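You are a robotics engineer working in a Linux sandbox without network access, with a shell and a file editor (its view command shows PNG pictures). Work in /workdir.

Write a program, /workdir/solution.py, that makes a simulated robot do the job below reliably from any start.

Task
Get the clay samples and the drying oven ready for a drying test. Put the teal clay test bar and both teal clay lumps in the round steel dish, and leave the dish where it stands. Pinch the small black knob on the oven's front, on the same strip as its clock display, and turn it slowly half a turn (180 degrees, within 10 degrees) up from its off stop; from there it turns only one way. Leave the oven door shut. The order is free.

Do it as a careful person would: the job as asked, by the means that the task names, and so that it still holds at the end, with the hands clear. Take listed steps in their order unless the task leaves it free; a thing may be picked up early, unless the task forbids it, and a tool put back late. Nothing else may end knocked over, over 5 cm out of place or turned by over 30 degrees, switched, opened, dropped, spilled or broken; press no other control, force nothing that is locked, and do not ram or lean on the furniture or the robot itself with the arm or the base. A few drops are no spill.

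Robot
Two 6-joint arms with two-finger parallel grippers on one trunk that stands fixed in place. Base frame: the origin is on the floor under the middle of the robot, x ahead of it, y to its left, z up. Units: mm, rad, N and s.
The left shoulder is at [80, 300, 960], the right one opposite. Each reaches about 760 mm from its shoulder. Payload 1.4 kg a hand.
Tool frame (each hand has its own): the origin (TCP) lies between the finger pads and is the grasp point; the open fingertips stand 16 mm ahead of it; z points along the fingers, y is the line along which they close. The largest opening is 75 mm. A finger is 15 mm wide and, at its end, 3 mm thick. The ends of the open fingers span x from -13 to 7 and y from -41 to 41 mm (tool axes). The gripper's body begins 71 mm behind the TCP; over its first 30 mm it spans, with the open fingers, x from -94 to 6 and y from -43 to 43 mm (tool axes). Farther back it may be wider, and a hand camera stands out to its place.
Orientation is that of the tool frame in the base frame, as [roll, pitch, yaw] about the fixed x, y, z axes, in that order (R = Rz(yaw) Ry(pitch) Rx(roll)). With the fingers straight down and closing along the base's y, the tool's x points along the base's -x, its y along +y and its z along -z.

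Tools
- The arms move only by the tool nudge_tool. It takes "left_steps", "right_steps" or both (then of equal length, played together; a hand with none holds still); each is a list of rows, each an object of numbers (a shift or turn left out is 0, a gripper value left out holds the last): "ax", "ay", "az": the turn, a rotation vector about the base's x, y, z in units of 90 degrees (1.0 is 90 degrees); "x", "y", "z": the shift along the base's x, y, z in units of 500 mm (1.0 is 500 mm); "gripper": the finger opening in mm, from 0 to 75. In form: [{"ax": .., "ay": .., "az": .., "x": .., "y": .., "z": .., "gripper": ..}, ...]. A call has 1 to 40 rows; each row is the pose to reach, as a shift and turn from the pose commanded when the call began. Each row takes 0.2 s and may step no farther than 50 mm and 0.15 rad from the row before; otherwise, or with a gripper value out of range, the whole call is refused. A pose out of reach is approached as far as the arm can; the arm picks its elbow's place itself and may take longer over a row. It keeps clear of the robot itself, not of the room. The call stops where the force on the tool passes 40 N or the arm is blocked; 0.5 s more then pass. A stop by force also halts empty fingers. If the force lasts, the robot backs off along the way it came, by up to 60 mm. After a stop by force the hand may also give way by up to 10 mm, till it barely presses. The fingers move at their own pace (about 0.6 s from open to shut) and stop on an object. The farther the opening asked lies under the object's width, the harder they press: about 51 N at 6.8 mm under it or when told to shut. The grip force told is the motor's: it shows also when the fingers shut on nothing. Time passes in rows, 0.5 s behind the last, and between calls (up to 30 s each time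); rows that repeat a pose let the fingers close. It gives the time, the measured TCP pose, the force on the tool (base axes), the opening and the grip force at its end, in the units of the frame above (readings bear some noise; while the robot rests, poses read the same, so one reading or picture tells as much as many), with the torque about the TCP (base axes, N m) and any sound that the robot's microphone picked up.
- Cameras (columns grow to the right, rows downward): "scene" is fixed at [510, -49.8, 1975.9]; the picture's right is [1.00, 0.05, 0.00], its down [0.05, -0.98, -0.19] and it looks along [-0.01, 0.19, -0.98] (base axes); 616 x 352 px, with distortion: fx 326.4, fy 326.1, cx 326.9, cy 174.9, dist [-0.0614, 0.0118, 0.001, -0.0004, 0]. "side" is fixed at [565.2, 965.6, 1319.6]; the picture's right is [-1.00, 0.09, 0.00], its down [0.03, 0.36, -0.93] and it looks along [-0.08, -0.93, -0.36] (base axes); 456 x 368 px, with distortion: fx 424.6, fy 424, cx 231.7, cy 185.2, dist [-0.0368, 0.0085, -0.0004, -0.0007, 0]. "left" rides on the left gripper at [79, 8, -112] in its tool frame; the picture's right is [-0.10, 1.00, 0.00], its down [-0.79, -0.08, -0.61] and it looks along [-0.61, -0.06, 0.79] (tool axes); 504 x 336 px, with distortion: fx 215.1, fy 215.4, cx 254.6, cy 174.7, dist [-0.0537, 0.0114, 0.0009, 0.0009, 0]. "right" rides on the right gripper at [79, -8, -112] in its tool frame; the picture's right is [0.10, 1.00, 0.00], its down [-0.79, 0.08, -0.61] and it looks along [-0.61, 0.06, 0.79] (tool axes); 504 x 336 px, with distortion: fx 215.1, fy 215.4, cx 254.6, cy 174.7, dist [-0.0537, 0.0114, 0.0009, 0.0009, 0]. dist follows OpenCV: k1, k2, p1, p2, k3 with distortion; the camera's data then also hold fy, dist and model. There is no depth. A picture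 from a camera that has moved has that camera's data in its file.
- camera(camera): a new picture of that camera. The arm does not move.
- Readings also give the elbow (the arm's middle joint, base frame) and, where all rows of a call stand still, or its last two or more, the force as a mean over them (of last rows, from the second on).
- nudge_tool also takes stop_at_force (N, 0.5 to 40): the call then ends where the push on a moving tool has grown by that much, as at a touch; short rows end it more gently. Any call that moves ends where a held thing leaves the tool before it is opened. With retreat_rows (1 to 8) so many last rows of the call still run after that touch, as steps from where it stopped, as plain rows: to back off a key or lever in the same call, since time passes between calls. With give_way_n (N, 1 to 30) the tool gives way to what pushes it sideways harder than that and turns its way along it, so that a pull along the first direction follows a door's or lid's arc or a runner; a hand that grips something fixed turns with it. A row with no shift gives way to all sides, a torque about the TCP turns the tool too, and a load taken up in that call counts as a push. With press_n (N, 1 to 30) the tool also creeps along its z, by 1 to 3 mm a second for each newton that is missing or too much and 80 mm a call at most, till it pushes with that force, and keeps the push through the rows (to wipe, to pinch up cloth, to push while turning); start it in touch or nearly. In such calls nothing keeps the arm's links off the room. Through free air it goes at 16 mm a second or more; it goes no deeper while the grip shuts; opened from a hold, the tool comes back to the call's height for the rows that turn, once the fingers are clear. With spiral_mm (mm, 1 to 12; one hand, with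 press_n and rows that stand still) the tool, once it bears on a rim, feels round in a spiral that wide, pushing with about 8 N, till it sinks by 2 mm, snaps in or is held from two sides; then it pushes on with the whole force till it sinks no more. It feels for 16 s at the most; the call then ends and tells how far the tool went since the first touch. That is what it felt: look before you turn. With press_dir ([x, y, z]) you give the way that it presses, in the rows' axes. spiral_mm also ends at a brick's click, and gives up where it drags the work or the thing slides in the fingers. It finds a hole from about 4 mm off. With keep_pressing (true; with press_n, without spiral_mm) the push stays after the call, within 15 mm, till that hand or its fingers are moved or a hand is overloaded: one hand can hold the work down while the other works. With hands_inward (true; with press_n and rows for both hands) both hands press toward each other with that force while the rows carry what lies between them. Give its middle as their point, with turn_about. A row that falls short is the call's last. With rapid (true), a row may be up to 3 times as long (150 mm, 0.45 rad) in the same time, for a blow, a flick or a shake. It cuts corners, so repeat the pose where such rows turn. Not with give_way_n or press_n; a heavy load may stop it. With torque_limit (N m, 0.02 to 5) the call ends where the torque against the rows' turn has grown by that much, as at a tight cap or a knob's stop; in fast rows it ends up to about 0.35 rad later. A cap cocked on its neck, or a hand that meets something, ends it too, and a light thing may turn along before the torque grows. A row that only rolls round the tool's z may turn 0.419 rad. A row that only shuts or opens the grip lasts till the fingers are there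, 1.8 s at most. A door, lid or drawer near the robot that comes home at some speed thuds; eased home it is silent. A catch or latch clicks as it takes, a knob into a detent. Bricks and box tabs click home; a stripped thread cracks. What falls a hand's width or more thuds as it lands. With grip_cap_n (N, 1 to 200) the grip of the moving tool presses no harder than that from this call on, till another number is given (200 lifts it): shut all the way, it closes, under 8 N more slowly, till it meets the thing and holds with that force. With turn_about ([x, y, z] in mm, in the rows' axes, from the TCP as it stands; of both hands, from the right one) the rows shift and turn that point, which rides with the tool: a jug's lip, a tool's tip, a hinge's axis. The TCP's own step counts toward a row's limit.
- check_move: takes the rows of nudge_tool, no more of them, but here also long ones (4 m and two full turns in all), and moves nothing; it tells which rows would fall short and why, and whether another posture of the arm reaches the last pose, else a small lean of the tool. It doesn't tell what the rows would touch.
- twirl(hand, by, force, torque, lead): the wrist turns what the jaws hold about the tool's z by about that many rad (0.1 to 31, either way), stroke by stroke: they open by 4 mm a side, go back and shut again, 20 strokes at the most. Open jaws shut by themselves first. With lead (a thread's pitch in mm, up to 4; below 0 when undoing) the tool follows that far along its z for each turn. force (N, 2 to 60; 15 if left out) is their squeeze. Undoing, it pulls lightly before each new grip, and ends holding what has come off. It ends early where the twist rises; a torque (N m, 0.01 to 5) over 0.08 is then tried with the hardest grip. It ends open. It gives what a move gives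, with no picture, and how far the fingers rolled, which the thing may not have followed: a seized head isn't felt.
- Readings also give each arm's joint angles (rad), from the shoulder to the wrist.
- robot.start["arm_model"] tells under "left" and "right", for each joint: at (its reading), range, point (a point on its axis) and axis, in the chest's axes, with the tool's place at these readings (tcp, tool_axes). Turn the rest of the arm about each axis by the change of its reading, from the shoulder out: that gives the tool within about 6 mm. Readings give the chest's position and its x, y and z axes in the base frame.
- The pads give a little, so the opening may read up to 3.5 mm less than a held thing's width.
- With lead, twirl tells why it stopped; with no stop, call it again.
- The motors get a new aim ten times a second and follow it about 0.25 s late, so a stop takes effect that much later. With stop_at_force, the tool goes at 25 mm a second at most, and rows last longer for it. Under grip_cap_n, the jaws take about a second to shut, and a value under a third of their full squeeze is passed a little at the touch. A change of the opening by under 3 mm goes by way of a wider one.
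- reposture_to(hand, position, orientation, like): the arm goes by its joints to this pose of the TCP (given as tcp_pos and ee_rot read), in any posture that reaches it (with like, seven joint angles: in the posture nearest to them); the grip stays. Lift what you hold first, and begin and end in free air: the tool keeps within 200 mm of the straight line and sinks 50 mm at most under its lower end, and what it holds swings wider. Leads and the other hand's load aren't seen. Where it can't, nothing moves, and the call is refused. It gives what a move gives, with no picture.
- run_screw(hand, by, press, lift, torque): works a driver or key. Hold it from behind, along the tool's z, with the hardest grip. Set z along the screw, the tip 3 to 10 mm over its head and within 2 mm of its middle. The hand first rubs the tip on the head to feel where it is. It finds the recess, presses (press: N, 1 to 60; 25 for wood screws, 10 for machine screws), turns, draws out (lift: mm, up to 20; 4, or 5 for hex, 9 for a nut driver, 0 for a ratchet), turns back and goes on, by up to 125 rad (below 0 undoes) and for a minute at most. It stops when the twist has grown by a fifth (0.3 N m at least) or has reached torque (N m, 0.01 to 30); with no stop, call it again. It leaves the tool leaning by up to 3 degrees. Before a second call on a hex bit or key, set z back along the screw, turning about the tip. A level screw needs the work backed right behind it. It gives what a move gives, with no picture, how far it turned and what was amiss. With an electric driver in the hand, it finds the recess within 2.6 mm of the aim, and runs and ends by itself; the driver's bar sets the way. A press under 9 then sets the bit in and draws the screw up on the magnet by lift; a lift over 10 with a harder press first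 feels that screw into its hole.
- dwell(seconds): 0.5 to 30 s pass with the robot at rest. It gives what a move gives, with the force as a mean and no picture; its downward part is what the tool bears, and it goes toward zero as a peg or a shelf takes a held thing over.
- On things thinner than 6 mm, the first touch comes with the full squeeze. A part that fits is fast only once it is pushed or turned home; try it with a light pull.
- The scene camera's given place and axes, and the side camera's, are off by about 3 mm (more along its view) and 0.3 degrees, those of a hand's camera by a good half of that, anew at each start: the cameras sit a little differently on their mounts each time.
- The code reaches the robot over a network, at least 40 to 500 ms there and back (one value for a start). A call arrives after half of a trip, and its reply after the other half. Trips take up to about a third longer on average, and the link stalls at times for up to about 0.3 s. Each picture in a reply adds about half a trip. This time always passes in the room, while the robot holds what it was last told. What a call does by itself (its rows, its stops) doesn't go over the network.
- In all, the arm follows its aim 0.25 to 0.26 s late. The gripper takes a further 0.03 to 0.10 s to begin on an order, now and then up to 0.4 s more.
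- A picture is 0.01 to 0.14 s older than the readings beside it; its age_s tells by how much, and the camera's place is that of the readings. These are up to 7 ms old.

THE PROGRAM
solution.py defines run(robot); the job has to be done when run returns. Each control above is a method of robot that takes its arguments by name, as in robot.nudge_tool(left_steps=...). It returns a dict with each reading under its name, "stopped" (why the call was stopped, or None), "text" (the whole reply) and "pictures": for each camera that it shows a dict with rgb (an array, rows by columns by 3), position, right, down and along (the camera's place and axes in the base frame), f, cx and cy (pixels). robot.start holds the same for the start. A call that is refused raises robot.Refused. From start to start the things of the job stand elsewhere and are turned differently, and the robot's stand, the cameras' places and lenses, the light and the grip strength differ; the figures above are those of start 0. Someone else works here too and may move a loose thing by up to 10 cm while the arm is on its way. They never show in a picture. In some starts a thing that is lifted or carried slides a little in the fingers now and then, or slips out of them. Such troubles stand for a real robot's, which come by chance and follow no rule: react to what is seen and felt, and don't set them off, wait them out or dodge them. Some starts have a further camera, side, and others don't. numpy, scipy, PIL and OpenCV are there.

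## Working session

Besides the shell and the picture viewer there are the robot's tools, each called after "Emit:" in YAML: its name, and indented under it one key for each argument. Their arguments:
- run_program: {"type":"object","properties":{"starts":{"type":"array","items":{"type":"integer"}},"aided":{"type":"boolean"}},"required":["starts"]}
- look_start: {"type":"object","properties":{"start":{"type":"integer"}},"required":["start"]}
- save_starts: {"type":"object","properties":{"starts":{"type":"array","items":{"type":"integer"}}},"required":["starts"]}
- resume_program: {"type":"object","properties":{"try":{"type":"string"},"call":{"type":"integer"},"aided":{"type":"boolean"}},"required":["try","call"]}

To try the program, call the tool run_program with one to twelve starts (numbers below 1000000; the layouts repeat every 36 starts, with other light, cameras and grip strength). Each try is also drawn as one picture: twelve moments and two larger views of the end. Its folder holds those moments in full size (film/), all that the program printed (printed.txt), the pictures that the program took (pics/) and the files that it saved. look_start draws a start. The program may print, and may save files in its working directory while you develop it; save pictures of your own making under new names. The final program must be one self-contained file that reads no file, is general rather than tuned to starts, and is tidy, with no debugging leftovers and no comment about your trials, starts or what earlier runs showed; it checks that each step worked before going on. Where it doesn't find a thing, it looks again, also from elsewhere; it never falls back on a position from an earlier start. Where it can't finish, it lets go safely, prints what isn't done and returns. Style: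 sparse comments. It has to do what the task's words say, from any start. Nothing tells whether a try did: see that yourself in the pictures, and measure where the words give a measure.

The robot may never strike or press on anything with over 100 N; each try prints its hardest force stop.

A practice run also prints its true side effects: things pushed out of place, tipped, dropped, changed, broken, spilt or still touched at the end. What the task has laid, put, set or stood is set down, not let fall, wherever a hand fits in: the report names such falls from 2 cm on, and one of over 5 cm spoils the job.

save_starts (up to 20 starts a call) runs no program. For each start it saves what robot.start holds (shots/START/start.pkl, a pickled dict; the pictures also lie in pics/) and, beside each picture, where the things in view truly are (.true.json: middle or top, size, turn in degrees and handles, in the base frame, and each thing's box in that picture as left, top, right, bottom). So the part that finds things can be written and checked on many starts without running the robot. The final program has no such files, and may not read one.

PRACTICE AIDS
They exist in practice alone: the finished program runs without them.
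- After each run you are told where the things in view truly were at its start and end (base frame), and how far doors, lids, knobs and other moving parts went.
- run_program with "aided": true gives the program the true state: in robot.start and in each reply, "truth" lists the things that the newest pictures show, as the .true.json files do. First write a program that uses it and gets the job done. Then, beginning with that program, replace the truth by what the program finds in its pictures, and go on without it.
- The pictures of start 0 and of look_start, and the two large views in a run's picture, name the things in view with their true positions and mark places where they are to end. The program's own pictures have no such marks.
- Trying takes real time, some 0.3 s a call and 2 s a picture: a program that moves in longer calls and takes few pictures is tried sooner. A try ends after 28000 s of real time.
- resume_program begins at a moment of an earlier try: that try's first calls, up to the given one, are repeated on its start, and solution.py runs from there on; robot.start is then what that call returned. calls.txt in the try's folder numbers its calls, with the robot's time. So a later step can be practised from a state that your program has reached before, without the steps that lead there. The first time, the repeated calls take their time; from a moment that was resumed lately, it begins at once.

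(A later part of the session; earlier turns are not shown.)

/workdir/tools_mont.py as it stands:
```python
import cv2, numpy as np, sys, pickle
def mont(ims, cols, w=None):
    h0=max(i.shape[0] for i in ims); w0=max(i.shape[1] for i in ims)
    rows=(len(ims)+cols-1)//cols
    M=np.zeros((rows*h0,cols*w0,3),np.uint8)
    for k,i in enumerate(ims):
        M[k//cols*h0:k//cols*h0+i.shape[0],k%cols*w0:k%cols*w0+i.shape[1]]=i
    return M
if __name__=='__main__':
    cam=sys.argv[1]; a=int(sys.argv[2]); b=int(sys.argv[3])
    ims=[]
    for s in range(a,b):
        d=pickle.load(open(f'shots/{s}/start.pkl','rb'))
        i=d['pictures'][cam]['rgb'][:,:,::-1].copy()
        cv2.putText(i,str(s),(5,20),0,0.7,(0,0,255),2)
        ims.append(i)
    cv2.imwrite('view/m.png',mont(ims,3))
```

```bash
cd /workdir && cat src/2_vision.py
```

```text
def knob_body():
    disc = ring(KNOB_R, 0, 20)[:, :2]
    return np.vstack([np.c_[np.full(20, x), disc + (0, KNOB_Z)] for x in (0, -KNOB_BODY)])


def knob_fin(angle):
    return corners((-KNOB_BODY, -KNOB_FIN), (-4.5, 4.5), (-16, 16)) @ rot(X, angle).T + (0, 0, KNOB_Z)


LUMP_SHAPE = np.vstack([ring(r, BENCH_Z + h, 12) for r, h in ((10, 1), (20, 8), (19, 15), (9, 23))])
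RIM, FLOOR_EDGE = ring(DISH_R, BENCH_Z + DISH_H, 48), ring(DISH_FLOOR_R, BENCH_Z + 12, 48)
SHAPES = {"bar": corners(np.linspace(*BAR[0], 5), *BAR[1:]), "dish": np.r_[RIM, ring(DISH_FLOOR_R, BENCH_Z + 6, 48)],
          LUMPS[0]: LUMP_SHAPE, LUMPS[1]: LUMP_SHAPE}
DISPLAY = corners([0.3], (250.7, 359.4), (944.8, 998.3))
WINDOW = corners([0], (16, 302), (1136, 1364))
# Straight edges: their ends, and the way to the darker side where there is one.
BENCH_EDGES = [((BENCH_FRONT, -150, BENCH_Z), (BENCH_FRONT, 900, BENCH_Z), None),
               ((-215, BENCH_END, BENCH_Z), (-20, BENCH_END, BENCH_Z), None)]
STRIP_EDGES = [((-2.6, -75, 919.1), (-2.6, 395, 919.1), -Z), ((-8.3, -75, 1028.5), (-8.3, 395, 1028.5), Z)]

OVEN_EDGES = [((x, -80, z), (x, 400, z)) for x, z in ((-10, 1476), (32, 1476), (0, 914))]
OVEN_EDGES += [((0, y, z), (200, y, z)) for y, z in ((-85, 1476), (407, 1476), (407, 914))]
OVEN_EDGES += [((-9, y, 1030), (-9, y, 1470)) for y in (-86, 407)]
BLACK_PARTS = np.r_[np.linspace((-61, -44, 1165), (-61, -44, 1348), 14), corners((-45, -32, -19), [-44], (1178, 1334)),
                    corners((-5, -10, -15), (-7, 0, 7), [KNOB_Z + 4])]


def teal_tint(rgb):
    """How much more teal each pixel is than the picture's greys."""
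    smooth = cv2.GaussianBlur(rgb, (0, 0), 0.9)
    tint = np.log(smooth + 4) @ np.float32([-1, 0.5, 0.5])
    top = smooth.max(2)
    usual = np.percentile(tint[(top > np.percentile(top, 25)) & (top <= max(235, np.percentile(top, 50)))], 40)
    return np.clip(tint - np.float32(usual), 0, 0.16) * np.clip((245 - top) / 20, 0, 1) * np.clip(top / 30 - 0.4, 0, 1)


class View:
    """A picture, with the readings that go with it."""

    def __init__(self, name, picture, joints, widths, loads):
        self.name, self.joints, self.widths, self.loads = name, joints, widths, loads
        self.rgb = np.asarray(picture["rgb"], np.float32)
        self.grey = np.log(self.rgb @ np.float32([0.7, 0.3, 0]) + 8)
        self.teal = teal_tint(self.rgb)
        self.shade = self.grey - 3 * self.teal
        self.position = np.array(picture["position"], float)
        self.axes = Rotation.from_matrix(np.array([picture[k] for k in ("right", "down", "along")]).T).as_matrix()
        self.focal = np.array([picture["f"], picture.get("fy", picture["f"])], float)
        self.centre = np.array([picture["cx"], picture["cy"]], float)
        self.dist = np.array(picture.get("dist", np.zeros(5)), float)

    def pixels(self, P, pose):
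        """Pixels of points; nan for those far outside the field of view."""
        C = (P - pose[0]) @ pose[1]
        depth = np.where(C[..., 2] > 0.5 * np.linalg.norm(C, axis=-1), C[..., 2], np.nan)
        x, y = C[..., 0] / depth, C[..., 1] / depth
        k1, k2, p1, p2, k3 = self.dist
        r2 = x * x + y * y
        g = 1 + r2 * (k1 + r2 * (k2 + r2 * k3))
        return np.stack([x * g + 2 * p1 * x * y + p2 * (r2 + 2 * x * x),
                         y * g + 2 * p2 * x * y + p1 * (r2 + 2 * y * y)], -1) * self.focal + self.centre

    def gradients(self, blur, free):
        smooth = cv2.GaussianBlur(self.shade * free, (0, 0), blur) / (cv2.GaussianBlur(free, (0, 0), blur) + 1e-3)
        return np.dstack([cv2.Sobel(smooth, cv2.CV_32F, *d) * free for d in ((1, 0), (0, 1))]) * (blur / 3.2)


def lookup(image, pixels, mode=cv2.INTER_LINEAR):
    return cv2.remap(image, np.nan_to_num(pixels, nan=-9.0).astype(np.float32), None, mode)


def unit(v):
    return v / (np.linalg.norm(v, axis=-1, keepdims=True) + 1e-9)


def across(v):
    return unit(v[..., ::-1] * (1, -1))


def edge_strength(gradient, normals, signed):
    """0 to 1 for an edge along the model's; below 0 for one across it or of the wrong sign."""
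    g = (gradient * normals).sum(-1)
    skew = abs((gradient * across(normals)).sum(-1))
    return np.tanh((np.where(signed, g, 0.7 * abs(g)) - 0.5 * skew) / 0.4)


class Belief:
    """Kalman filter over the places of things and the errors of cameras and joint readings."""

    PLAY = rad([0.2, 0.17, 0.2, 0.22, 0.22, 0.3])

    def __init__(self):
        spread = {"scene": [3, 3, 4] + [rad(0.25)] * 3}
        for hand in HANDS:
            spread[hand] = rad([0.5, 1.8, 2.4, 2.8, 1.8, 3.2])
            spread[hand + " play"] = self.PLAY
            spread[hand + " mount"] = [1.5] * 3 + [rad(0.17)] * 3
        for name in ("oven", "dish") + CLAY:
            spread[name] = [1, 1, 0, 1, 0]
        ends = np.cumsum([len(s) for s in spread.values()])
        self.slot = {k: slice(e - len(s), e) for (k, s), e in zip(spread.items(), ends)}
        self.x = np.zeros(ends[-1])
        self.P = np.diag(np.concatenate(list(spread.values())) ** 2)
        self.steps = np.where(np.diag(self.P) >= 1, 0.05, 2e-4)
        self.known = set()
        self.knob_angle = 0.0
        self.rng = np.random.default_rng(0)
        for hand in HANDS:
            self.tie_to_fingertips(hand)

    def tie_to_fingertips(self, hand):
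        """The joint errors largely cancel at the fingertips, which lie only millimetres off."""
        q, s = inverse(hand, ARM_BASE[hand] + (420, 0, -50), tool(0, 0.3)), self.slot[hand]
        J = (forward(hand, q + 1e-4 * np.eye(6))[0] - forward(hand, q)[0]).T / 1e-4
        self.P[s, s] = np.linalg.inv(np.linalg.inv(self.P[s, s]) + J.T @ J / 6.0**2)

    def __getitem__(self, name):
        return self.x[self.slot[name]].copy()

    def put(self, name, place, spread=5.0):
        s, leaning = self.slot[name], abs(place[4]) > 0.01
        turn = {"bar": 0.07, "oven": 0.015}.get(name, 0)
        self.x[s], self.P[s], self.P[:, s] = place, 0, 0
        self.P[s, s] = np.diag(np.square([spread, spread, turn, 4 * leaning, 0.08 * leaning]))
        self.known.add(name)

    def loosen(self, names, spread):
        """Allows for things having been shifted together."""
        for axis in (0, 1):
            i = [self.slot[name].start + axis for name in names]
            self.P[np.ix_(i, i)] += spread**2

    def moved(self, hand, by):
        """The play in a joint is drawn anew as the joint travels."""
        s, keep = self.slot[hand + " play"], np.exp(-abs(by) / 0.25) * 0.97
        self.x[s] *= keep
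        self.P[s] *= keep[:, None]
        self.P[:, s] *= keep
        self.P[s, s] += np.diag(self.PLAY**2 * (1 - keep**2))

    def offset(self, hand, x=None):
        x = self.x if x is None else x
        return x[self.slot[hand]] + x[self.slot[hand + " play"]]

    def camera(self, view, x=None):
        x = self.x if x is None else x
        if view.name not in HANDS:
            d = x[self.slot["scene"]]
            return view.position + d[:3], Rotation.from_rotvec(d[3:]).as_matrix() @ view.axes
        q, d = view.joints[view.name], x[self.slot[view.name + " mount"]]
        (p0, p), (R0, R) = forward(view.name, np.array([q, q + self.offset(view.name, x)]))
        return (p + R @ ((view.position - p0) @ R0 + d[:3]),
                R @ Rotation.from_rotvec(d[3:]).as_matrix() @ R0.T @ view.axes)

    def free_pixels(self, view, margin=6):
        """1 where the robot's arms do not hide the view."""
        pose, hidden = self.camera(view), np.zeros(view.shade.shape, np.uint8)
        n = 2 * len(FINGER)
        for hand in HANDS:
            P, radii, _ = arm_spheres(hand, view.joints[hand] + self.offset(hand), view.widths[hand])
            rack = P[2 * n:2 * n + 12]
            for part in (P[:n], P[n:2 * n], rack, np.r_[rack, P[n + 11:n + 13], P[11:13]]):
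                fill_hull(hidden, view.pixels(part, pose))
            if view.loads[hand] is not None:
                p, R = forward(hand, view.joints[hand] + self.offset(hand))
                fill_hull(hidden, view.pixels(p + 1.1 * view.loads[hand] @ R.T, pose))
            own = hand == view.name
            for u, r, d in zip(view.pixels(P, pose), radii, np.linalg.norm(P - pose[0], axis=1)):
                if r > (20 if own else 0) and np.isfinite(u).all():
                    size = (r + (0 if own else 10)) / d * view.focal[0]
                    cv2.circle(hidden, tuple(u.astype(int).tolist()), int(size), 1, -1)
        size = 2 * margin + 1 if view.name in HANDS else 7
        free = 1 - cv2.dilate(hidden, np.ones((size, size), np.uint8)).astype(np.float32)
        free[:3] = free[-3:] = free[:, :3] = free[:, -3:] = 0
        return free

    def outlines(self, view, x, spacing):
        """Points on the visible edges of the model, with their picture normals (dark to light)."""
        pose, in_hand = self.camera(view, x), view.name in HANDS
        bodies = [("oven", DISPLAY, 0.6), ("oven", knob_body(), 0.6), ("oven", knob_fin(self.knob_angle), 2.0)]
        if not in_hand:
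            bodies += [("oven", corners(*HANDLE), None), ("oven", corners(*DOOR), None)]
        bodies += [(n, SHAPES[n], 0.8 if n == "bar" else 4.0) for n in CLAY if n in self.known]
        parts, hulls = [], []
        for name, V, doubt in bodies:
            world = out_of(V, x[self.slot[name]])
            u = view.pixels(world, pose)
            seen = np.isfinite(u).all(1)
            if seen.sum() < 3:
                continue
            V, u = V[seen], u[seen]
            i = cv2.convexHull(u.astype(np.float32), returnPoints=False)[:, 0]
            hulls.append((u[i].astype(np.float32), np.linalg.norm(world.mean(0) - pose[0])))
            if doubt is None or not seen.all():
                continue
            side = u[np.roll(i, -1)] - u[i]
            run = np.r_[0, np.cumsum(np.linalg.norm(side, axis=1))]
            count = max(int(run[-1] / spacing), 14)
            at = (np.arange(count) + 0.5) / count * run[-1]
            j = np.searchsorted(run, at, "right") - 1
            f = ((at - run[j]) / (run[j + 1] - run[j]))[:, None]
            normals = across(side[j])
            normals *= np.sign(((u[i][j] - u[i].mean(0)) * normals).sum(1))[:, None]
            parts.append((name, V[i][j] * (1 - f) + V[np.roll(i, -1)][j] * f, normals, True, doubt, len(hulls) - 1))
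        dish, oven = x[self.slot["dish"]], x[self.slot["oven"]]
        for V in (RIM, FLOOR_EDGE) if "dish" in self.known else ():
            u = view.pixels(out_of(V, dish), pose)
            parts.append(("dish", V, across(np.roll(u, 1, 0) - np.roll(u, -1, 0)), False, 1.5, None))
        for a, b, dark in BENCH_EDGES + (STRIP_EDGES if in_hand else []):
            V = np.linspace(a, b, int(np.linalg.norm(np.subtract(b, a)) / (2.5 * spacing)))
            u = view.pixels(out_of(V, oven), pose)
            normals = across(view.pixels(out_of(V + unit(V[1] - V[0]), oven), pose) - u)
            if dark is not None:
                normals *= -np.sign(((view.pixels(out_of(V + dark, oven), pose) - u) * normals).sum(1))[:, None]
            parts.append(("oven", V, normals, dark is not None, 0.8, None))
        kept = []
        for name, V, normals, signed, doubt, own in parts:
            world = out_of(V, x[self.slot[name]])
            u, depth = view.pixels(world, pose), np.linalg.norm(world - pose[0], axis=1)
            ok = (abs(u - view.centre) < view.centre + 30).all(1) & np.isfinite(normals).all(1)
            if "dish" in self.known and V is not RIM:
                ok &= ~behind_wall(world - dish[:3] * (1, 1, 0), pose[0] - dish[:3] * (1, 1, 0))
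            for k, (hull, distance) in enumerate(hulls):
                near = ok & (u > hull.min(0) - 2).all(1) & (u < hull.max(0) + 2).all(1) & (depth + 30 > distance)
                for m in np.flatnonzero(near & (k != own)):
                    ok[m] = cv2.pointPolygonTest(hull, tuple(u[m]), True) < -1.5
            if ok.any():
                kept.append((name, V[ok], normals[ok], np.full(ok.sum(), signed), doubt * view.focal[0] / depth[ok]))
        return kept

    def linearise(self, view, x, spacing):
        parts = self.outlines(view, x, spacing)
        if not parts:
            return None

        def pixels(state):
            world = np.vstack([out_of(V, state[self.slot[name]]) for name, V, *_ in parts])
            return view.pixels(world, self.camera(view, state))

        u = pixels(x)
        J = np.zeros(u.shape + x.shape)
        names = [k for k in self.slot if k.startswith(view.name)] + [part[0] for part in parts]
        for i in {i for k in names for i in range(len(x))[self.slot[k]]}:
            J[..., i] = (pixels(x + self.steps[i] * (np.arange(len(x)) == i)) - u) / self.steps[i]
        group = np.concatenate([np.full(len(part[1]), k) for k, part in enumerate(parts)])
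        normals, signed, doubt = (np.concatenate([part[k] for part in parts]) for k in (2, 3, 4))
        return u, np.nan_to_num(J), normals, signed, doubt, group, np.array([part[0] for part in parts])[group]

    def search(self, view, free, root):
        """Coarse to fine random search along the directions in which the picture is least sure."""
        z, basis, blur = np.zeros(len(self.x)), None, 6.0
        while blur > 1.4:
            model = self.linearise(view, self.x + root @ z, 7)
            if model is None:
                break
            u, J, normals, signed, doubt, _, _ = model
            J = J @ root
            if basis is None:
                _, size, directions = np.linalg.svd(J.reshape(-1, len(z)), full_matrices=False)
                basis, cov = directions[:8].T, np.eye(8)
                blur = np.clip(np.linalg.norm(size) / np.sqrt(len(u)) / 2, 2, 6)
            tries = self.rng.multivariate_normal(np.zeros(8), cov, 2500)
            found = lookup(view.gradients(blur, free), u + np.tensordot(tries, J @ basis, (1, 2)))
            score = edge_strength(found, normals, signed) @ np.minimum(1, 1.5 / np.sqrt(doubt))
            best = tries[np.argsort(0.5 * np.square(tries + z @ basis).sum(1) - score)[:60]]
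            z, cov, blur = z + basis @ best.mean(0), 1.5 * np.cov(best.T) + 0.003 * np.eye(8), blur * 0.8
        return z

    def observe(self, view):
        """Fits the model to a picture's edges. Gives the share of each thing's visible outline
        that was found, and learns nothing from a picture in which the fixtures do not fit."""
        free = self.free_pixels(view)
        values, vectors = np.linalg.eigh(self.P)
        root = vectors * np.sqrt(np.maximum(values, 0)) * (np.diag(self.P) > 0)[:, None]
        z = self.search(view, free, root)
        smooth = cv2.GaussianBlur(view.shade, (0, 0), 0.7)
        along = np.arange(-14, 14.01, 0.25)
        for window in (5.0, 3.5, 2.5):
            model = self.linearise(view, self.x + root @ z, 4)
            if model is None:
                return {}
            u, J, normals, signed, doubt, group, names = model
            probes = u[:, None] + along[:, None] * normals[:, None]
            profile, reach = lookup(smooth, probes, cv2.INTER_CUBIC), np.minimum(window + 1.5 * doubt, 12)
            clear = ((lookup(free, probes) > 0.99) | (abs(along) > reach[:, None])).all(1)
            rise, at = profile[:, 8:] - profile[:, :-8], along[4:-4]
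            rise = np.where(signed[:, None], rise, abs(rise))
            k = np.argmax(rise * np.exp(-0.5 * (at / reach[:, None]) ** 2), 1)
            miss, rise = at[k], rise[np.arange(len(k)), k]
            weight = clear * np.clip(rise / 0.2, 0, 1) ** 2 * (abs(miss) < reach)
            weight *= np.minimum(1, 12 / (np.bincount(group, weight) + 1e-9))[group]
            A, noise = np.einsum("mi,mij->mj", normals, J) @ root, np.hypot(0.7, doubt)
            dz = np.zeros_like(z)
            for _ in range(5):
                w = weight / (noise**2 + (miss - A @ dz) ** 2 / 1.5)
                information = A.T @ (A * w[:, None]) + np.eye(len(z))
                dz = np.linalg.solve(information, A.T @ (w * miss) - z)
            z = z + dz
        hit = (rise > 0.07) & (abs(miss - A @ dz) < 1.6 * noise)
        share = {n: hit[clear & (names == n)].mean() for n in set(names) if (clear & (names == n)).sum() >= (20 if n == "oven" else 8)}
        needed = 0.35 if share.get("dish", 0) > 0.75 else 0.5
        if share.get("oven", max(share.values(), default=0)) < needed or z @ z > 60:
            return {}
        self.x = self.x + root @ z
        self.P = root @ np.linalg.solve(information, root.T)
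        return share


def behind_wall(P, eye):
    """Whether the dish's wall hides points from an eye; both are given from the dish's middle."""
    h = np.linspace(P[:, 2], BENCH_Z + DISH_H + 2, 12)
    ray = P + (eye - P) * ((h - P[:, 2]) / np.maximum(eye[2] - P[:, 2], 1))[..., None]
    gap = np.hypot(ray[..., 0], ray[..., 1]) - np.interp(h - BENCH_Z, (10, DISH_H), (DISH_FLOOR_R + 1, DISH_R))
    return (P[:, 2] < BENCH_Z + DISH_H) & np.where(gap[0] < 0, gap[-1] > -7, gap.min(0) < 2)


def fill_hull(mask, pixels):
    pixels = pixels[np.isfinite(pixels).all(1)]
    if len(pixels) > 2:
        cv2.fillConvexPoly(mask, cv2.convexHull(pixels.round().astype(np.int32)), 1)


def find_oven(belief, view):
    """Likely places of the oven, the best first: along straight lines that may be the bench's edge."""
    pose, free = belief.camera(view), belief.free_pixels(view)
    gradient = view.gradients(1.3, free)
    smooth = cv2.GaussianBlur(view.shade, (0, 0), 1.0)
    dark = (cv2.morphologyEx(smooth, cv2.MORPH_CLOSE, np.ones((17, 17), np.uint8)) - smooth) * free

    def strength(a, b, count, signed):
        points = a[:, None] + np.linspace(0.03, 0.97, count)[:, None] * (b - a)[:, None]
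        u = view.pixels(points, pose)
        normals = np.nan_to_num(across(view.pixels(points + unit(b - a)[:, None], pose) - u))
        return edge_strength(lookup(gradient, u), normals, signed).sum(1)

    yaw, distance = grid(rad(np.arange(-90, 90, 0.75)), np.arange(300, 800, 4.0))
    ahead, left = apply(rot(Z, yaw), X), apply(rot(Z, yaw), Y)
    foot = ahead * distance[:, None] + BENCH_Z * Z
    lines = strength(foot - 700 * left, foot + 700 * left, 70, False)
    edges = [(a, b, n, False) for (a, b, _), n in zip(BENCH_EDGES, (45, 14))] + [(a, b, 12, False) for a, b in OVEN_EDGES]
    for outline, n in ((DISPLAY[[0, 2, 3, 1]], 4), (WINDOW[[0, 2, 3, 1]], 6)):
        edges += [(a, b, n, True) for a, b in zip(outline, np.roll(outline, -1, 0))]
    found = []
    for _ in range(12):
        k = np.argmax(lines)
        lines[(abs(yaw - yaw[k]) < 0.04) & (abs(distance - distance[k]) < 14)] = -np.inf
        dx, dy = grid((-8, -4, 0, 4, 8), np.arange(-800, 500, 4.0))
        origins = np.outer(distance[k] - BENCH_FRONT + dx, ahead[k]) + np.outer(dy, left[k])
        R = rot(Z, yaw[k])
        score = sum(strength(origins + R @ a, origins + R @ b, n, signed) for a, b, n, signed in edges)
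        score += np.tanh(lookup(dark, view.pixels(origins[:, None] + BLACK_PARTS @ R.T, pose)) / 0.5).sum(1)
        for _ in range(2):
            i = np.argmax(score)
            found.append((score[i], np.r_[origins[i, :2], yaw[k], 0, 0]))
            score[abs(dy - dy[i]) < 30] = -np.inf
    return sorted(found, key=lambda f: -f[0])


class TopView:
    """A picture laid flat on a level plane over the bench, in the oven's frame."""

    STEP = 2.0

    def __init__(self, belief, view, height):
        self.view, self.oven, self.pose = view, belief["oven"], belief.camera(view)
        x, y = np.meshgrid(np.arange(BENCH_FRONT - 90, 260, self.STEP), np.arange(BENCH_END - 90, 900, self.STEP))
        self.local = np.dstack([x, y, np.full_like(x, BENCH_Z + height)])
        self.world = out_of(self.local, self.oven)
        self.pixels = view.pixels(self.world, self.pose)
        hidden = 1 - belief.free_pixels(view)
        for box in (STRIP, DOOR, HANDLE, KNOB, SCALE):
            fill_hull(hidden, view.pixels(out_of(grid_points(box), self.oven), self.pose))
        ray = self.pose[0] - self.world
        self.seen = (lookup(1 - hidden, self.pixels) > 0.99) & (ray[..., 2] > 0.33 * np.linalg.norm(ray, axis=-1))
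        self.on_bench = (x > BENCH_FRONT + 4) & (y > BENCH_END + 4)

    def covered(self, points):
        mask = np.zeros(self.view.shade.shape, np.float32)
        fill_hull(mask, self.view.pixels(points, self.pose))
        return lookup(mask, self.pixels) > 0.3

    def window(self, yaw=0.0, reach=80):
        x, y = np.meshgrid(*[np.arange(-reach, reach + 1, self.STEP)] * 2)
        return x * np.cos(yaw) + y * np.sin(yaw), y * np.cos(yaw) - x * np.sin(yaw)

    def place(self, index, yaw=0.0):
        return np.r_[self.world.reshape(-1, 3)[index, :2], yaw, 0, 0]


def grid_points(box):
    return corners(*[np.linspace(lo, hi, 12) for lo, hi in box])


def correlate(image, kernel):
    return cv2.filter2D(image.astype(np.float32), -1, kernel.astype(np.float32), borderType=cv2.BORDER_CONSTANT)


def find_dish(belief, view):
    """The best match of the dish's rim and the edge of its floor, and how complete it is."""
    score = 0
    for circle, weight in ((RIM, 0.6), (FLOOR_EDGE, 0.4)):
        top = TopView(belief, view, circle[0, 2] - BENCH_Z)
        flat = cv2.GaussianBlur(lookup(view.grey, top.pixels), (0, 0), 0.8)
        g = (cv2.Sobel(flat, cv2.CV_32F, 1, 0) + 1j * cv2.Sobel(flat, cv2.CV_32F, 0, 1)) / 8
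        seen = cv2.erode(top.seen.astype(np.uint8), np.ones((3, 3), np.uint8))
        field = g * g / (abs(g) ** 2 + 0.03**2) * seen
        x, y = top.window(reach=90)
        band = np.exp(-0.5 * ((np.hypot(x, y) - circle[0, 0]) / 3) ** 2)
        kernel = band / band.sum() * np.exp(2j * np.arctan2(y, x))
        match = correlate(field.real, kernel.real) + correlate(field.imag, kernel.imag)
        score = score + weight * match * top.on_bench / np.maximum(correlate(seen, abs(kernel)), 0.7)
    return score.max(), top.place(np.argmax(score))


def find_clay(belief, view):
    """Places of the dark teal pieces, on the bench or in the dish, that are not known yet."""
    top, dish = TopView(belief, view, 13), belief["dish"]
    inside = top.covered(out_of(FLOOR_EDGE * (0.96, 0.96, 1), dish)) & top.covered(out_of(RIM * (0.92, 0.92, 1), dish))
    valid = top.seen & (inside | (top.on_bench & ~top.covered(out_of(SHAPES["dish"] * (1.05, 1.05, 1), dish))))
    flat, disc = lookup(view.shade, top.pixels), (np.hypot(*top.window(reach=36)) <= 36).astype(np.uint8)
    smooth = cv2.GaussianBlur(flat, (0, 0), 1.0)
    ground = cv2.erode(np.where(valid, cv2.dilate(np.where(valid, smooth, np.float32(0)), disc), np.float32(9)), disc)
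    dark = np.clip((ground - flat - 0.12) / 0.4, 0, 1) * valid
    teal = lookup(view.teal, top.pixels) * valid

    def match(depth):
        core, edge = (depth < -2) / np.sum(depth < -2), ((depth > 7) & (depth < 15)) / np.sum((depth > 7) & (depth < 15))
        share = np.maximum(correlate(valid, core), 0.7)
        score = correlate(dark, core) / share - correlate(dark, edge) / np.maximum(correlate(valid, edge), 0.5)
        return score * np.clip(0.6 + correlate(teal, core) / share / 0.1, 0, 1)

    found = {}
    for name in sorted(CLAY, key=lambda name: name not in belief.known):
        place = belief[name]
        if name not in belief.known:
            yaws = rad(np.arange(0, 180, 7.5)) if name == "bar" else [0.0]
            scores = np.array([match(np.maximum(abs(x) - 50, abs(y) - 15) if name == "bar" else np.hypot(x, y) - 18)
                               for x, y in map(top.window, yaws)])
            if scores.max() < 0.62:
                continue
            k, index = divmod(np.argmax(scores), dark.size)
            place = found[name] = resting(name, top.place(index, yaws[k] + top.oven[2]), dish)
        valid = valid & ~top.covered(out_of(SHAPES[name] * (1.1, 1.18, 1), place))
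        dark = dark * valid
    return found


def knob_angle(belief, view):
    """The way the knob's white pointer points, sharpened by the straight edges of its fin; or None."""
    pose, free = belief.camera(view), belief.free_pixels(view, 3)

    def face(image, angle, along, aside):
        P = np.stack(np.broadcast_arrays(-KNOB_FIN, aside, along), -1) @ np.swapaxes(rot(X, angle), -1, -2)
        return lookup(image, view.pixels(out_of(P + KNOB_Z * Z, belief["oven"]), pose), cv2.INTER_CUBIC)

    angles, along, aside = rad(np.arange(0, 360, 3)), np.linspace(6.5, 13, 8), np.arange(-6, 6.1, 0.5)
    strips = np.array([face(view.grey, a, along[:, None], aside) for a in angles])
    ridge = strips[..., 5:-5] - np.maximum(strips[..., :-10], strips[..., 10:])
    ridge = np.sort(ridge, 1)[:, :6].mean(1)
    ridge = ridge - np.maximum(np.roll(ridge, len(angles) // 2, 0)[:, ::-1], 0)
    score = (ridge * (1 - 0.03 * aside[5:-5] ** 2)).max(1)
    k = np.argmax(score + 0.3 * np.exp(-(wrap(angles - belief.knob_angle) / rad(30)) ** 2))
    if score[k] < 0.25:
        return None
    angle = angles[k]
    along, aside = np.meshgrid(np.arange(-14, 14.1, 0.5), np.arange(-10, 10.1, 0.5))
    for _ in range(4):
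        d_aside, d_along = np.gradient(cv2.GaussianBlur(face(view.grey, angle, along, aside), (0, 0), 1.2))
        g = d_aside + 1j * d_along
        weight = np.clip(1.3 - (along / 11) ** 4 - (aside / 7.5) ** 4, 0, 1) * face(free, angle, along, aside)
        angle += np.angle(np.sum(weight * g * g * (abs(g.real) > 1.5 * abs(g.imag)) / (abs(g) + 0.05))) / 2
    return wrap(angle - rad(135)) + rad(135)
```

```bash
cd /workdir && cat dev/common.py dev/t_fit.py dev/t_crop.py; ls dev; ls runs/037_start219/pics | head -30
```

```text
import sys,glob,os,pickle,json
sys.path.insert(0,'/workdir/dev'); sys.path.insert(0,'/workdir')
import numpy as np
np.set_printoptions(precision=2,suppress=True,linewidth=170)
from cam import shot
from tools_mont import mont
SRC='\n\n'.join(open(f).read() for f in sorted(glob.glob('/workdir/src/*.py')))
exec(compile(SRC,'SRC','exec'))
def truth_places(T):
    out={};k=0
    for t in T:
        c=t['centre']
        if 'dial' in t['name']: out['oven']=np.array([t['pivot'][0],t['pivot'][1],np.arctan2(t['axis'][1],t['axis'][0]),0,0])
        elif 'test bar' in t['name']: out['bar']=np.array([c[0],c[1],np.radians(t['yaw']),0,0])
        elif 'dish' in t['name']: out['dish']=np.array([c[0],c[1],0.,0,0])
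        elif 'lump' in t['name']: out[LUMPS[k]]=np.array([c[0],c[1],0.,0,0]); k+=1
    return out
ALL=sorted(int(s) for s in os.listdir('/workdir/shots'))
def rd_joints(h,rd):
    j=rd[h+"_joint angles"]; s=1 if h=="right" else -1
    return np.array([s*j[0],j[1],j[3],j[4],-s*(j[5]-np.pi/2),s*j[6]])
def mkview(name,pic,st): return View(name,pic,{h:rd_joints(h,st) for h in HANDS},{h:st[h+'_gripper_width'] for h in HANDS},dict.fromkeys(HANDS))
def drawfit(b,v,scale=1):
    im=v.rgb[:,:,::-1].copy(); fr=b.free_pixels(v); im[fr<.5]=im[fr<.5]*.6+(90,0,0); im=cv2.resize(im.clip(0,255).astype(np.uint8),None,fx=scale,fy=scale)
    m=b.linearise(v,b.x,4)
    if m is not None:
        for u in m[0]: cv2.circle(im,tuple(((u+.5)*scale).astype(int).tolist()),1 if scale>1 else 0,(0,0,255),-1)
    return im
def pics(run):
    log=pickle.load(open(f'/workdir/runs/{run}/log.pkl','rb'))
    for k,(tag,rd) in enumerate(log):
        if 'left_tcp_pos' in rd: st=rd
        for h in('left','right'):
            if tag.startswith('pic '+h): yield h,rd['pictures'][h],st
from replay import replay
def restore(e,after=False):
    b=Belief(); x,P=(e['x1'],e['P1']) if after else (e['x'],e['P'])
    src=[];dst=[]
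    for k,s in e['slot'].items():
        if k in b.slot:
            n=min(s.stop-s.start,b.slot[k].stop-b.slot[k].start); src+=list(range(s.start,s.start+n)); dst+=list(range(b.slot[k].start,b.slot[k].start+n))
    b.x[dst]=x[src]; b.P[np.ix_(dst,dst)]=P[np.ix_(src,src)]; b.known=set(e['known']); b.knob_angle=e['knob']
    return b,View(e['name'],e['pic'],e['joints'],e['widths'],e['loads'])
from common import *
run=sys.argv[1]; ims=[]
for n in map(int,sys.argv[2:]):
    e=[e for e in replay(run) if e['n']==n][0]
    b,v=restore(e); a=drawfit(b,v); b,v=restore(e,True); c=drawfit(b,v)
    ims.append(np.hstack([a,c]))
    print(n,{k:b[k] for k in b.known},'cam',b.camera(v)[0],'play',np.degrees(b[v.name+' play']) if v.name in HANDS else '', 'mount',b[v.name+' mount'] if v.name in HANDS else '')
cv2.imwrite('/workdir/dev/o.png',cv2.resize(np.vstack(ims),None,fx=1.4,fy=1.4))
from common import *
run=sys.argv[1]; ims=[]
O=replay(run); done=set()
for e in O:
    if not(int(sys.argv[2])<=e['n']<=int(sys.argv[3])) or e['n'] in done: continue
    done.add(e['n']); b,v=restore(e,True)
    u=v.pixels(out_of(RIM,b['dish']),b.camera(v))
    if not np.isfinite(u).all(): continue
    c=u.mean(0); s=max(np.ptp(u,axis=0))*0.75
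    if not (0<c[0]<v.rgb.shape[1] and 0<c[1]<v.rgb.shape[0]): continue
    M=np.array([[150/s,0,150-c[0]*150/s],[0,150/s,150-c[1]*150/s]])
    im=cv2.warpAffine(v.rgb[:,:,::-1].clip(0,255).astype(np.uint8),M,(300,300),flags=cv2.INTER_CUBIC)
    if v.name in HANDS: im=im[::-1,::-1].copy()
    cv2.putText(im,'%d %s'%(e['n'],v.name),(3,14),0,.5,(0,255,255)); ims.append(im)
while len(ims)%4: ims.append(ims[0]*0)
cv2.imwrite('o.png',np.vstack([np.hstack(ims[i:i+4]) for i in range(0,len(ims),4)]))
G.pkl
ba.py
band.pkl
cam.py
common.py
dishmoves.py
em.py
ex1.py
ex2.py
ex3.py
ex_grip.py
ex_settle.py
exlib.py
extra.py
feas.py
fr.py
fr2.py
fr3.py
fr4.py
held.py
holds.pkl
hook.py
kin.py
mk_rows.py
o.png
ov.py
p1.txt
p2.txt
plan_a.txt
plan_b.txt
plan_before.txt
pm.py
pnp.py
pnp.txt
replay.py
res.pkl
src_v1
sub.py
summ.py
t_aim.py
t_band.py
t_chroma.py
t_clock.py
t_cmd.py
t_cmd2.py
t_cmd3.py
t_crop.py
t_det.py
t_det.txt
t_dish.py
t_dish2.py
t_edges.py
t_fit.py
t_in.py
t_j.py
t_joints.py
t_knob.py
t_knob2.py
t_lump.py
t_model.py
t_moved.py
t_obs.py
t_oven.py
t_oven.txt
t_perch.py
t_plan.py
t_show.py
t_show2.py
t_skim.py
t_slide.py
t_slips.py
t_state.py
t_still.py
t_stretch.py
t_stuck.py
t_why.py
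x_anchor.py
x_creep.py
000_left.json
000_left.png
000_right.json
000_right.png
000_scene.json
000_scene.png
000_side.json
000_side.png
003_scene.json
003_scene.png
010_scene.json
010_scene.png
013_right.json
013_right.png
015_right.json
015_right.png
018_right.json
018_right.png
034_scene.json
034_scene.png
042_scene.json
042_scene.png
044_right.json
044_right.png
049_left.json
049_left.png
052_left.json
052_left.png
054_left.json
054_left.png
```

```bash
cd /workdir/dev && cat replay.py && python3 t_crop.py 037_start219 31 93
```

```text
"""Re-run a try's own solution.py on its logged replies, collecting the belief before every observe()."""
import sys,pickle,os,io,contextlib,copy,numpy as np
def replay(run,quiet=True):
    d=f'/workdir/runs/{run}'
    log=pickle.load(open(d+'/log.pkl','rb'))
    if os.path.exists(d+'/obs.pkl'):
        O=pickle.load(open(d+'/obs.pkl','rb'))
        for e in O:
            if 'pic' not in e: e['pic']=log[e['n']][2]['pictures'][e['name']]
        return O
    class Fake:
        start=log[0][2]; Refused=type('Refused',(Exception,),{}); k=0
        def __getattr__(s,name):
            def call(**kw):
                s.k+=1; assert log[s.k][0]==name,(s.k,name,log[s.k][0]); return log[s.k][2]
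            return call
    g={'REPLAY':True}; exec(compile(open(d+'/solution.py').read(),'sol','exec'),g)
    out=[]; f=g['Belief'].observe; fake=Fake()
    def obs(b,v,*a,**k):
        fr=sys._getframe(1); callers=[]
        while fr: callers.append(fr.f_code.co_name); fr=fr.f_back
        e=dict(n=fake.k,name=v.name,x=b.x.copy(),P=b.P.copy(),slot=b.slot,known=set(b.known),knob=b.knob_angle,pic=log[fake.k][2]['pictures'][v.name],joints=v.joints,widths=v.widths,loads=v.loads,truth=copy.deepcopy(g['SPY'].truth),callers=callers)
        e['res']=f(b,v,*a,**k); e['x1']=b.x.copy(); e['P1']=b.P.copy(); out.append(e); return e['res']
    g['Belief'].observe=obs
    with contextlib.redirect_stdout(io.StringIO()) as s: g['run'](fake)
    if fake.k!=len(log)-1: print('replay ended early',fake.k,len(log),s.getvalue()[-400:])
    pickle.dump(out,open(d+'/obs.pkl','wb')); return out
if __name__=='__main__':
    for r in sys.argv[1:]: print(r,len(replay(r)))
```

View /workdir/dev/o.png

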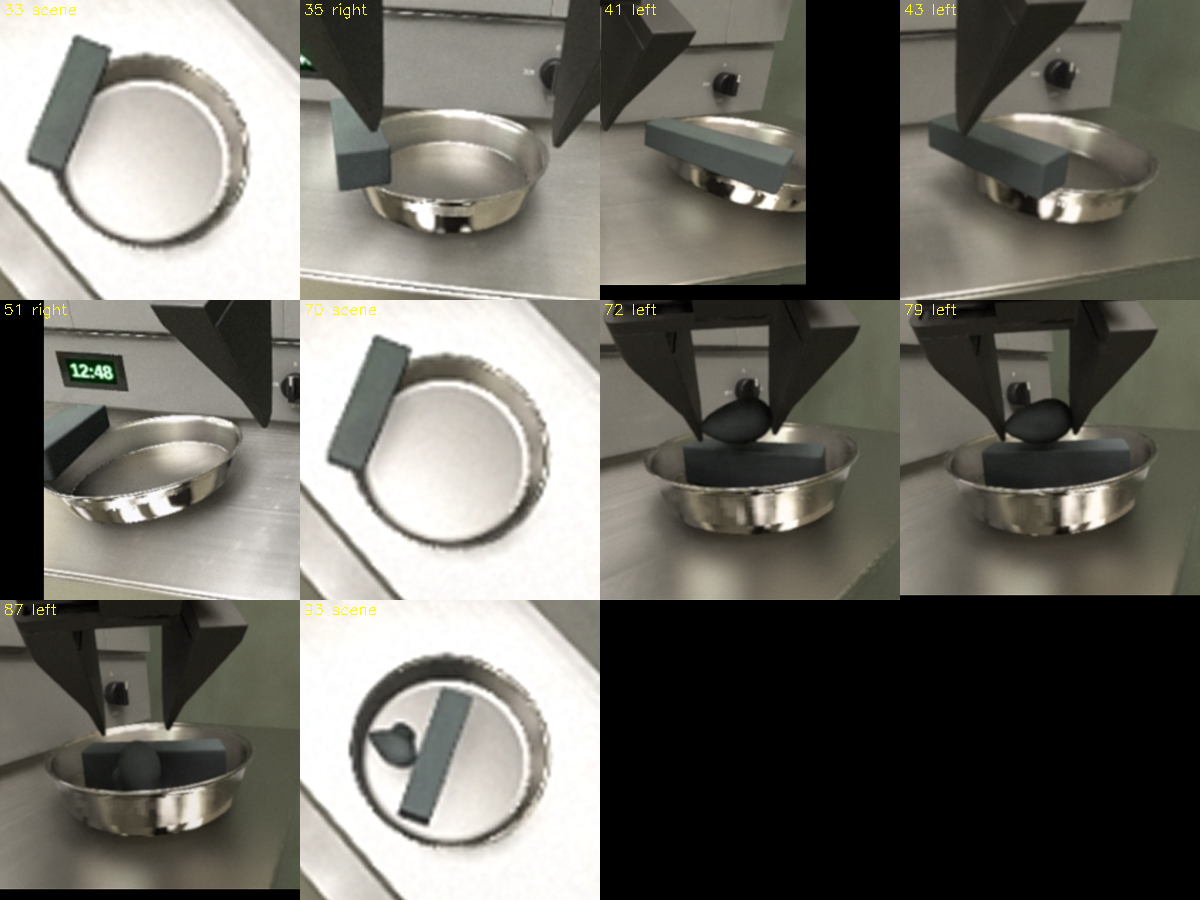

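```bash
cd /workdir && grep -v "^      #\|TRUE\|held" runs/037_start219/trace.txt | sed -n '/#104 t218 set_down/,/turn_knob/p' | cut -c1-200 | head -70
```

```text
#104 t218 set_down(right T(22.3 bar right t45 l-54 s28 o26 h30 [600.   71.7   0.8   0.    0. ]))
   #105 observe(view:scene) -> {firs:1.00 oven:0.98} 
   #110 approach([612.5  89.9 926.4] arr 2.50) -> 1.44 err [-0.  -0.2  0.9] sag [-0.   0.1 -0.4  0.2 -0.2 -0.2]
   #110 set_down(right T(22.3 bar right t45 l-54 s28 o26 h30 [600.   71.7   0.8   0.    0. ])) -> None {bar:[600.   71.7  45.    0.    0. ] dish:[583.3 -87.7   0.    0.    0. ] firs:[652.9 351.6   0.4
#110 t231 let_go(right)
#115 t243 survey()
   #118 find_dish( view:scene) -> [0.80 [580.9 -91.    0.    0.    0. ]] 
   #118 observe(view:scene) -> {dish:1.00 oven:0.98 seco:1.00} 
   #118 find_clay( view:scene) -> {bar:[586.   61.    0.8   0.    0. ] firs:[654.3 349.4   0.    0.    0. ]} 
   #118 observe(view:scene) -> {bar:1.00 dish:1.00 firs:1.00 oven:0.98 seco:1.00} 
   #118 survey() -> None {bar:[585.5  63.2  42.4   0.    0. ] dish:[582.2 -90.    0.    0.    0. ] firs:[653.5 351.1   0.3   0.    0. ] oven:[ 716.5 -187.6    0.3    0.     0. ] seco:[553.8 -60.1   0.
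#118 t249 pick(right T(15.2 bar right t45 l0 s0 o56 h42 None))
   #120 observe(view:right) -> {bar:1.00 dish:0.86 oven:0.93} off [ 0.3 -0.4  0.5 -1.1 -0.8  2. ] tcp [0.8 2.8 2.6]
   #126 approach([581.4  60.4 918.9] arr 2.00) -> 1.23 err [ 0.3  0.3 -1.1] sag [ 0.   0.1 -0.2  0.1 -0.1  0.1]
   #128 pick(right T(15.2 bar right t45 l0 s0 o56 h42 None)) -> None {dish:[582.2 -89.7   0.    0.    0. ] firs:[654.  351.5   0.3   0.    0. ] oven:[ 716.7 -187.6    0.4    0.     0. ] seco:[553.9 -6
#128 t273 set_down(right T(15.2 bar right t45 l0 s0 o56 h42 None))
   #129 observe(view:scene) -> {dish:0.94 firs:1.00 oven:0.99 seco:1.00} 
   #131 observe(view:right) -> {dish:0.93 firs:1.00 oven:0.91 seco:0.75} off [ 0.5 -0.4  0.5 -1.3 -0.8  1.9] tcp [1.  4.5 2.6]
   #139 approach([ 587.1 -108.8  931.9] arr 2.50) -> 1.54 err [1.3 0.7 0.5] sag [ 0.  -0.1 -0.2 -0.2 -0.   0.1]
   #139 set_down(right T(15.2 bar right t45 l0 s0 o56 h42 None)) -> None {bar:[ 592.6 -105.6   30.    13.     0. ] dish:[582.1 -87.4   0.    0.    0. ] firs:[653.6 351.    0.3   0.    0. ] oven:[ 716.
#139 t292 let_go(right)
#141 t296 survey()
   #144 find_dish( view:scene) -> [0.84 [581.2 -91.    0.    0.    0. ]] 
   #144 observe(view:scene) -> {bar:0.96 dish:0.99 oven:0.98 seco:1.00} 
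   #144 find_clay( view:scene) -> {firs:[654.5 349.3   0.    0.    0. ]} 
   #144 observe(view:scene) -> {bar:0.96 dish:0.97 firs:1.00 oven:0.98 seco:1.00} 
   #144 survey() -> None {bar:[ 590.3 -105.8   29.2   13.     0. ] dish:[582.  -90.2   0.    0.    0. ] firs:[653.8 351.3   0.3   0.    0. ] oven:[ 716.7 -187.7    0.3    0.     0. ] seco:[553.5 -60.4
#144 t300 pick(left T(6.8 first lump left t51 l0 s-2 o70 h0 None))
   #146 observe(view:left) -> {firs:1.00 oven:0.98} off [ 0.2 -1.   0.4  0.6  0.3 -2.1] tcp [-4.   1.2  4.7]
   #154 approach([640.4 353.2 917.5] arr 2.00) -> 2.70 err [0.4 2.5 0.1] sag [ 0.1 -0.2  0.  -0.2 -0.1  0. ]
   #158 pick(left T(6.8 first lump left t51 l0 s-2 o70 h0 None)) -> None {bar:[ 590.4 -105.9   29.2   13.     0. ] dish:[582.  -90.2   0.    0.    0. ] oven:[ 716.7 -187.9    0.3    0.     0. ] seco:[
#158 t325 set_down(left T(6.8 first lump left t51 l0 s-2 o70 h0 None))
   #159 observe(view:scene) -> {bar:0.96 dish:0.97 oven:0.92 seco:1.00} 
   #162 observe(view:left) -> {bar:0.78 dish:0.81 oven:0.91 seco:0.06} off [-0.1 -0.4  0.3  0.4  0.5 -2.4] tcp [-2.2 -0.6  1.6]
   #170 approach([586.6 -64.7 933.8] arr 2.50) -> 30.99 err [ 5.3 -3.8 30.1] sag [ 0.1 -0.3  0.2 -0.4 -0.   0. ]
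   #172 observe(view:left) -> {bar:0.70 dish:0.79 oven:0.89 seco:0.17} off [-0.3 -0.4  0.2  0.6  0.7 -2.2] tcp [-3.8 -1.3  1.9]
   #179 approach([595.6 -58.2 933.8] arr 2.50) -> 30.40 err [ 4.2 -4.1 29.6] sag [ 0.1 -0.3  0.1 -0.3 -0.   0.1]
   #181 observe(view:left) -> {bar:0.71 dish:0.78 oven:0.98 seco:0.25} off [-0.4 -0.4  0.2  0.6  0.7 -2.2] tcp [-4.1 -2.1  1.7]
   #185 approach([594.4 -60.1 933.8] arr 2.50) -> 30.15 err [ 1.7 -0.9 30.1] sag [ 0.1 -0.2 -0.2 -0.1 -0.   0.1]
#187 t388 let_go(left)
   #191 approach([643.6 357.6 920.4] arr 3) -> 8.51 err [ 5.4 -0.2  6. ] sag [-0.  -0.2 -0.2 -0.1  0.1  0. ]
Setback: the first lump cannot be set down.
#193 t398 survey()
   #196 find_dish( view:scene) -> [0.84 [581.6 -91.5   0.    0.    0. ]] 
   #196 observe(view:scene) -> {bar:0.92 dish:0.95 oven:0.98 seco:1.00} 
   #196 find_clay( view:scene) -> {firs:[661.  358.9   0.    0.    0. ]} 
   #196 observe(view:scene) -> {bar:0.92 dish:0.95 firs:1.00 oven:0.98 seco:1.00} 
   #196 survey() -> None {bar:[ 592.  -107.6   27.4   13.     0. ] dish:[582.3 -90.5   0.    0.    0. ] firs:[661.9 358.8   0.3   0.    0. ] oven:[ 717.  -188.2    0.3    0.     0. ] seco:[554.  -60.5
#196 t402 pick(left T(7.4 first lump left t51 l0 s-2 o70 h0 None))
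   #198 observe(view:left) -> {firs:1.00 oven:0.99} off [ 0.3 -0.7  0.3  0.3  0.4 -2. ] tcp [-2.4  1.9  3.7]
   #204 approach([648.3 362.1 917.5] arr 2.00) -> 1.10 err [-0.4  0.2  0.8] sag [-0.1 -0.1 -0.1 -0.   0.  -0. ]
   #208 pick(left T(7.4 first lump left t51 l0 s-2 o70 h0 None)) -> None {bar:[ 592.1 -107.7   27.3   13.     0. ] dish:[582.3 -90.5   0.    0.    0. ] oven:[ 717.1 -188.3    0.3    0.     0. ] seco:[
#208 t424 set_down(left T(7.4 first lump left t51 l0 s-2 o70 h0 None))
   #209 observe(view:scene) -> {bar:0.88 dish:0.96 oven:0.93 seco:1.00} 
   #212 observe(view:left) -> {bar:0.69 dish:0.86 oven:0.91 seco:0.14} off [-0.2 -0.2  0.3  0.1  0.5 -2.3] tcp [-2.  -1.5 -0.3]
   #220 approach([586.1 -64.7 930.5] arr 2.50) -> 23.58 err [ 4.3 -3.8 22.7] sag [-0.1  0.  -0.3  0.2  0.1  0. ]
   #222 observe(view:left) -> {bar:0.72 dish:0.81 oven:0.93 seco:0.19} off [-0.4 -0.1  0.2  0.   0.5 -2.3] tcp [-2.6 -3.7  0. ]
   #232 approach([590.7 -55.9 930.5] arr 2.50) -> 3.58 err [ 2.2 -1.2  2.6] sag [-0.1 -0.2 -0.1 -0.1  0.1  0. ]
   #232 set_down(left T(7.4 first lump left t51 l0 s-2 o70 h0 None)) -> None {bar:[ 591.6 -111.9   27.7   13.     0. ] dish:[583.2 -94.2   0.    0.    0. ] firs:[599.2 -58.2 -15.   13.    0. ] oven:[ 
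#232 t472 let_go(left)
#234 t480 survey()
   #237 find_dish( view:scene) -> [0.82 [581.7 -89.6   0.    0.    0. ]] 
   #237 observe(view:scene) -> {bar:0.96 dish:0.94 firs:0.93 oven:0.99 seco:0.86} 
   #237 find_clay( view:scene) -> {} 
   #237 observe(view:scene) -> {bar:0.96 dish:0.94 firs:0.93 oven:0.99 seco:0.86} 
   #237 survey() -> None {bar:[ 589.1 -109.3   21.1   13.     0. ] dish:[581.3 -89.9   0.    0.    0. ] firs:[604.3 -60.2 -15.   13.    0. ] oven:[ 717.1 -188.3    0.3    0.     0. ] seco:[553.3 -57.3
#237 t490 turn_knob()
```

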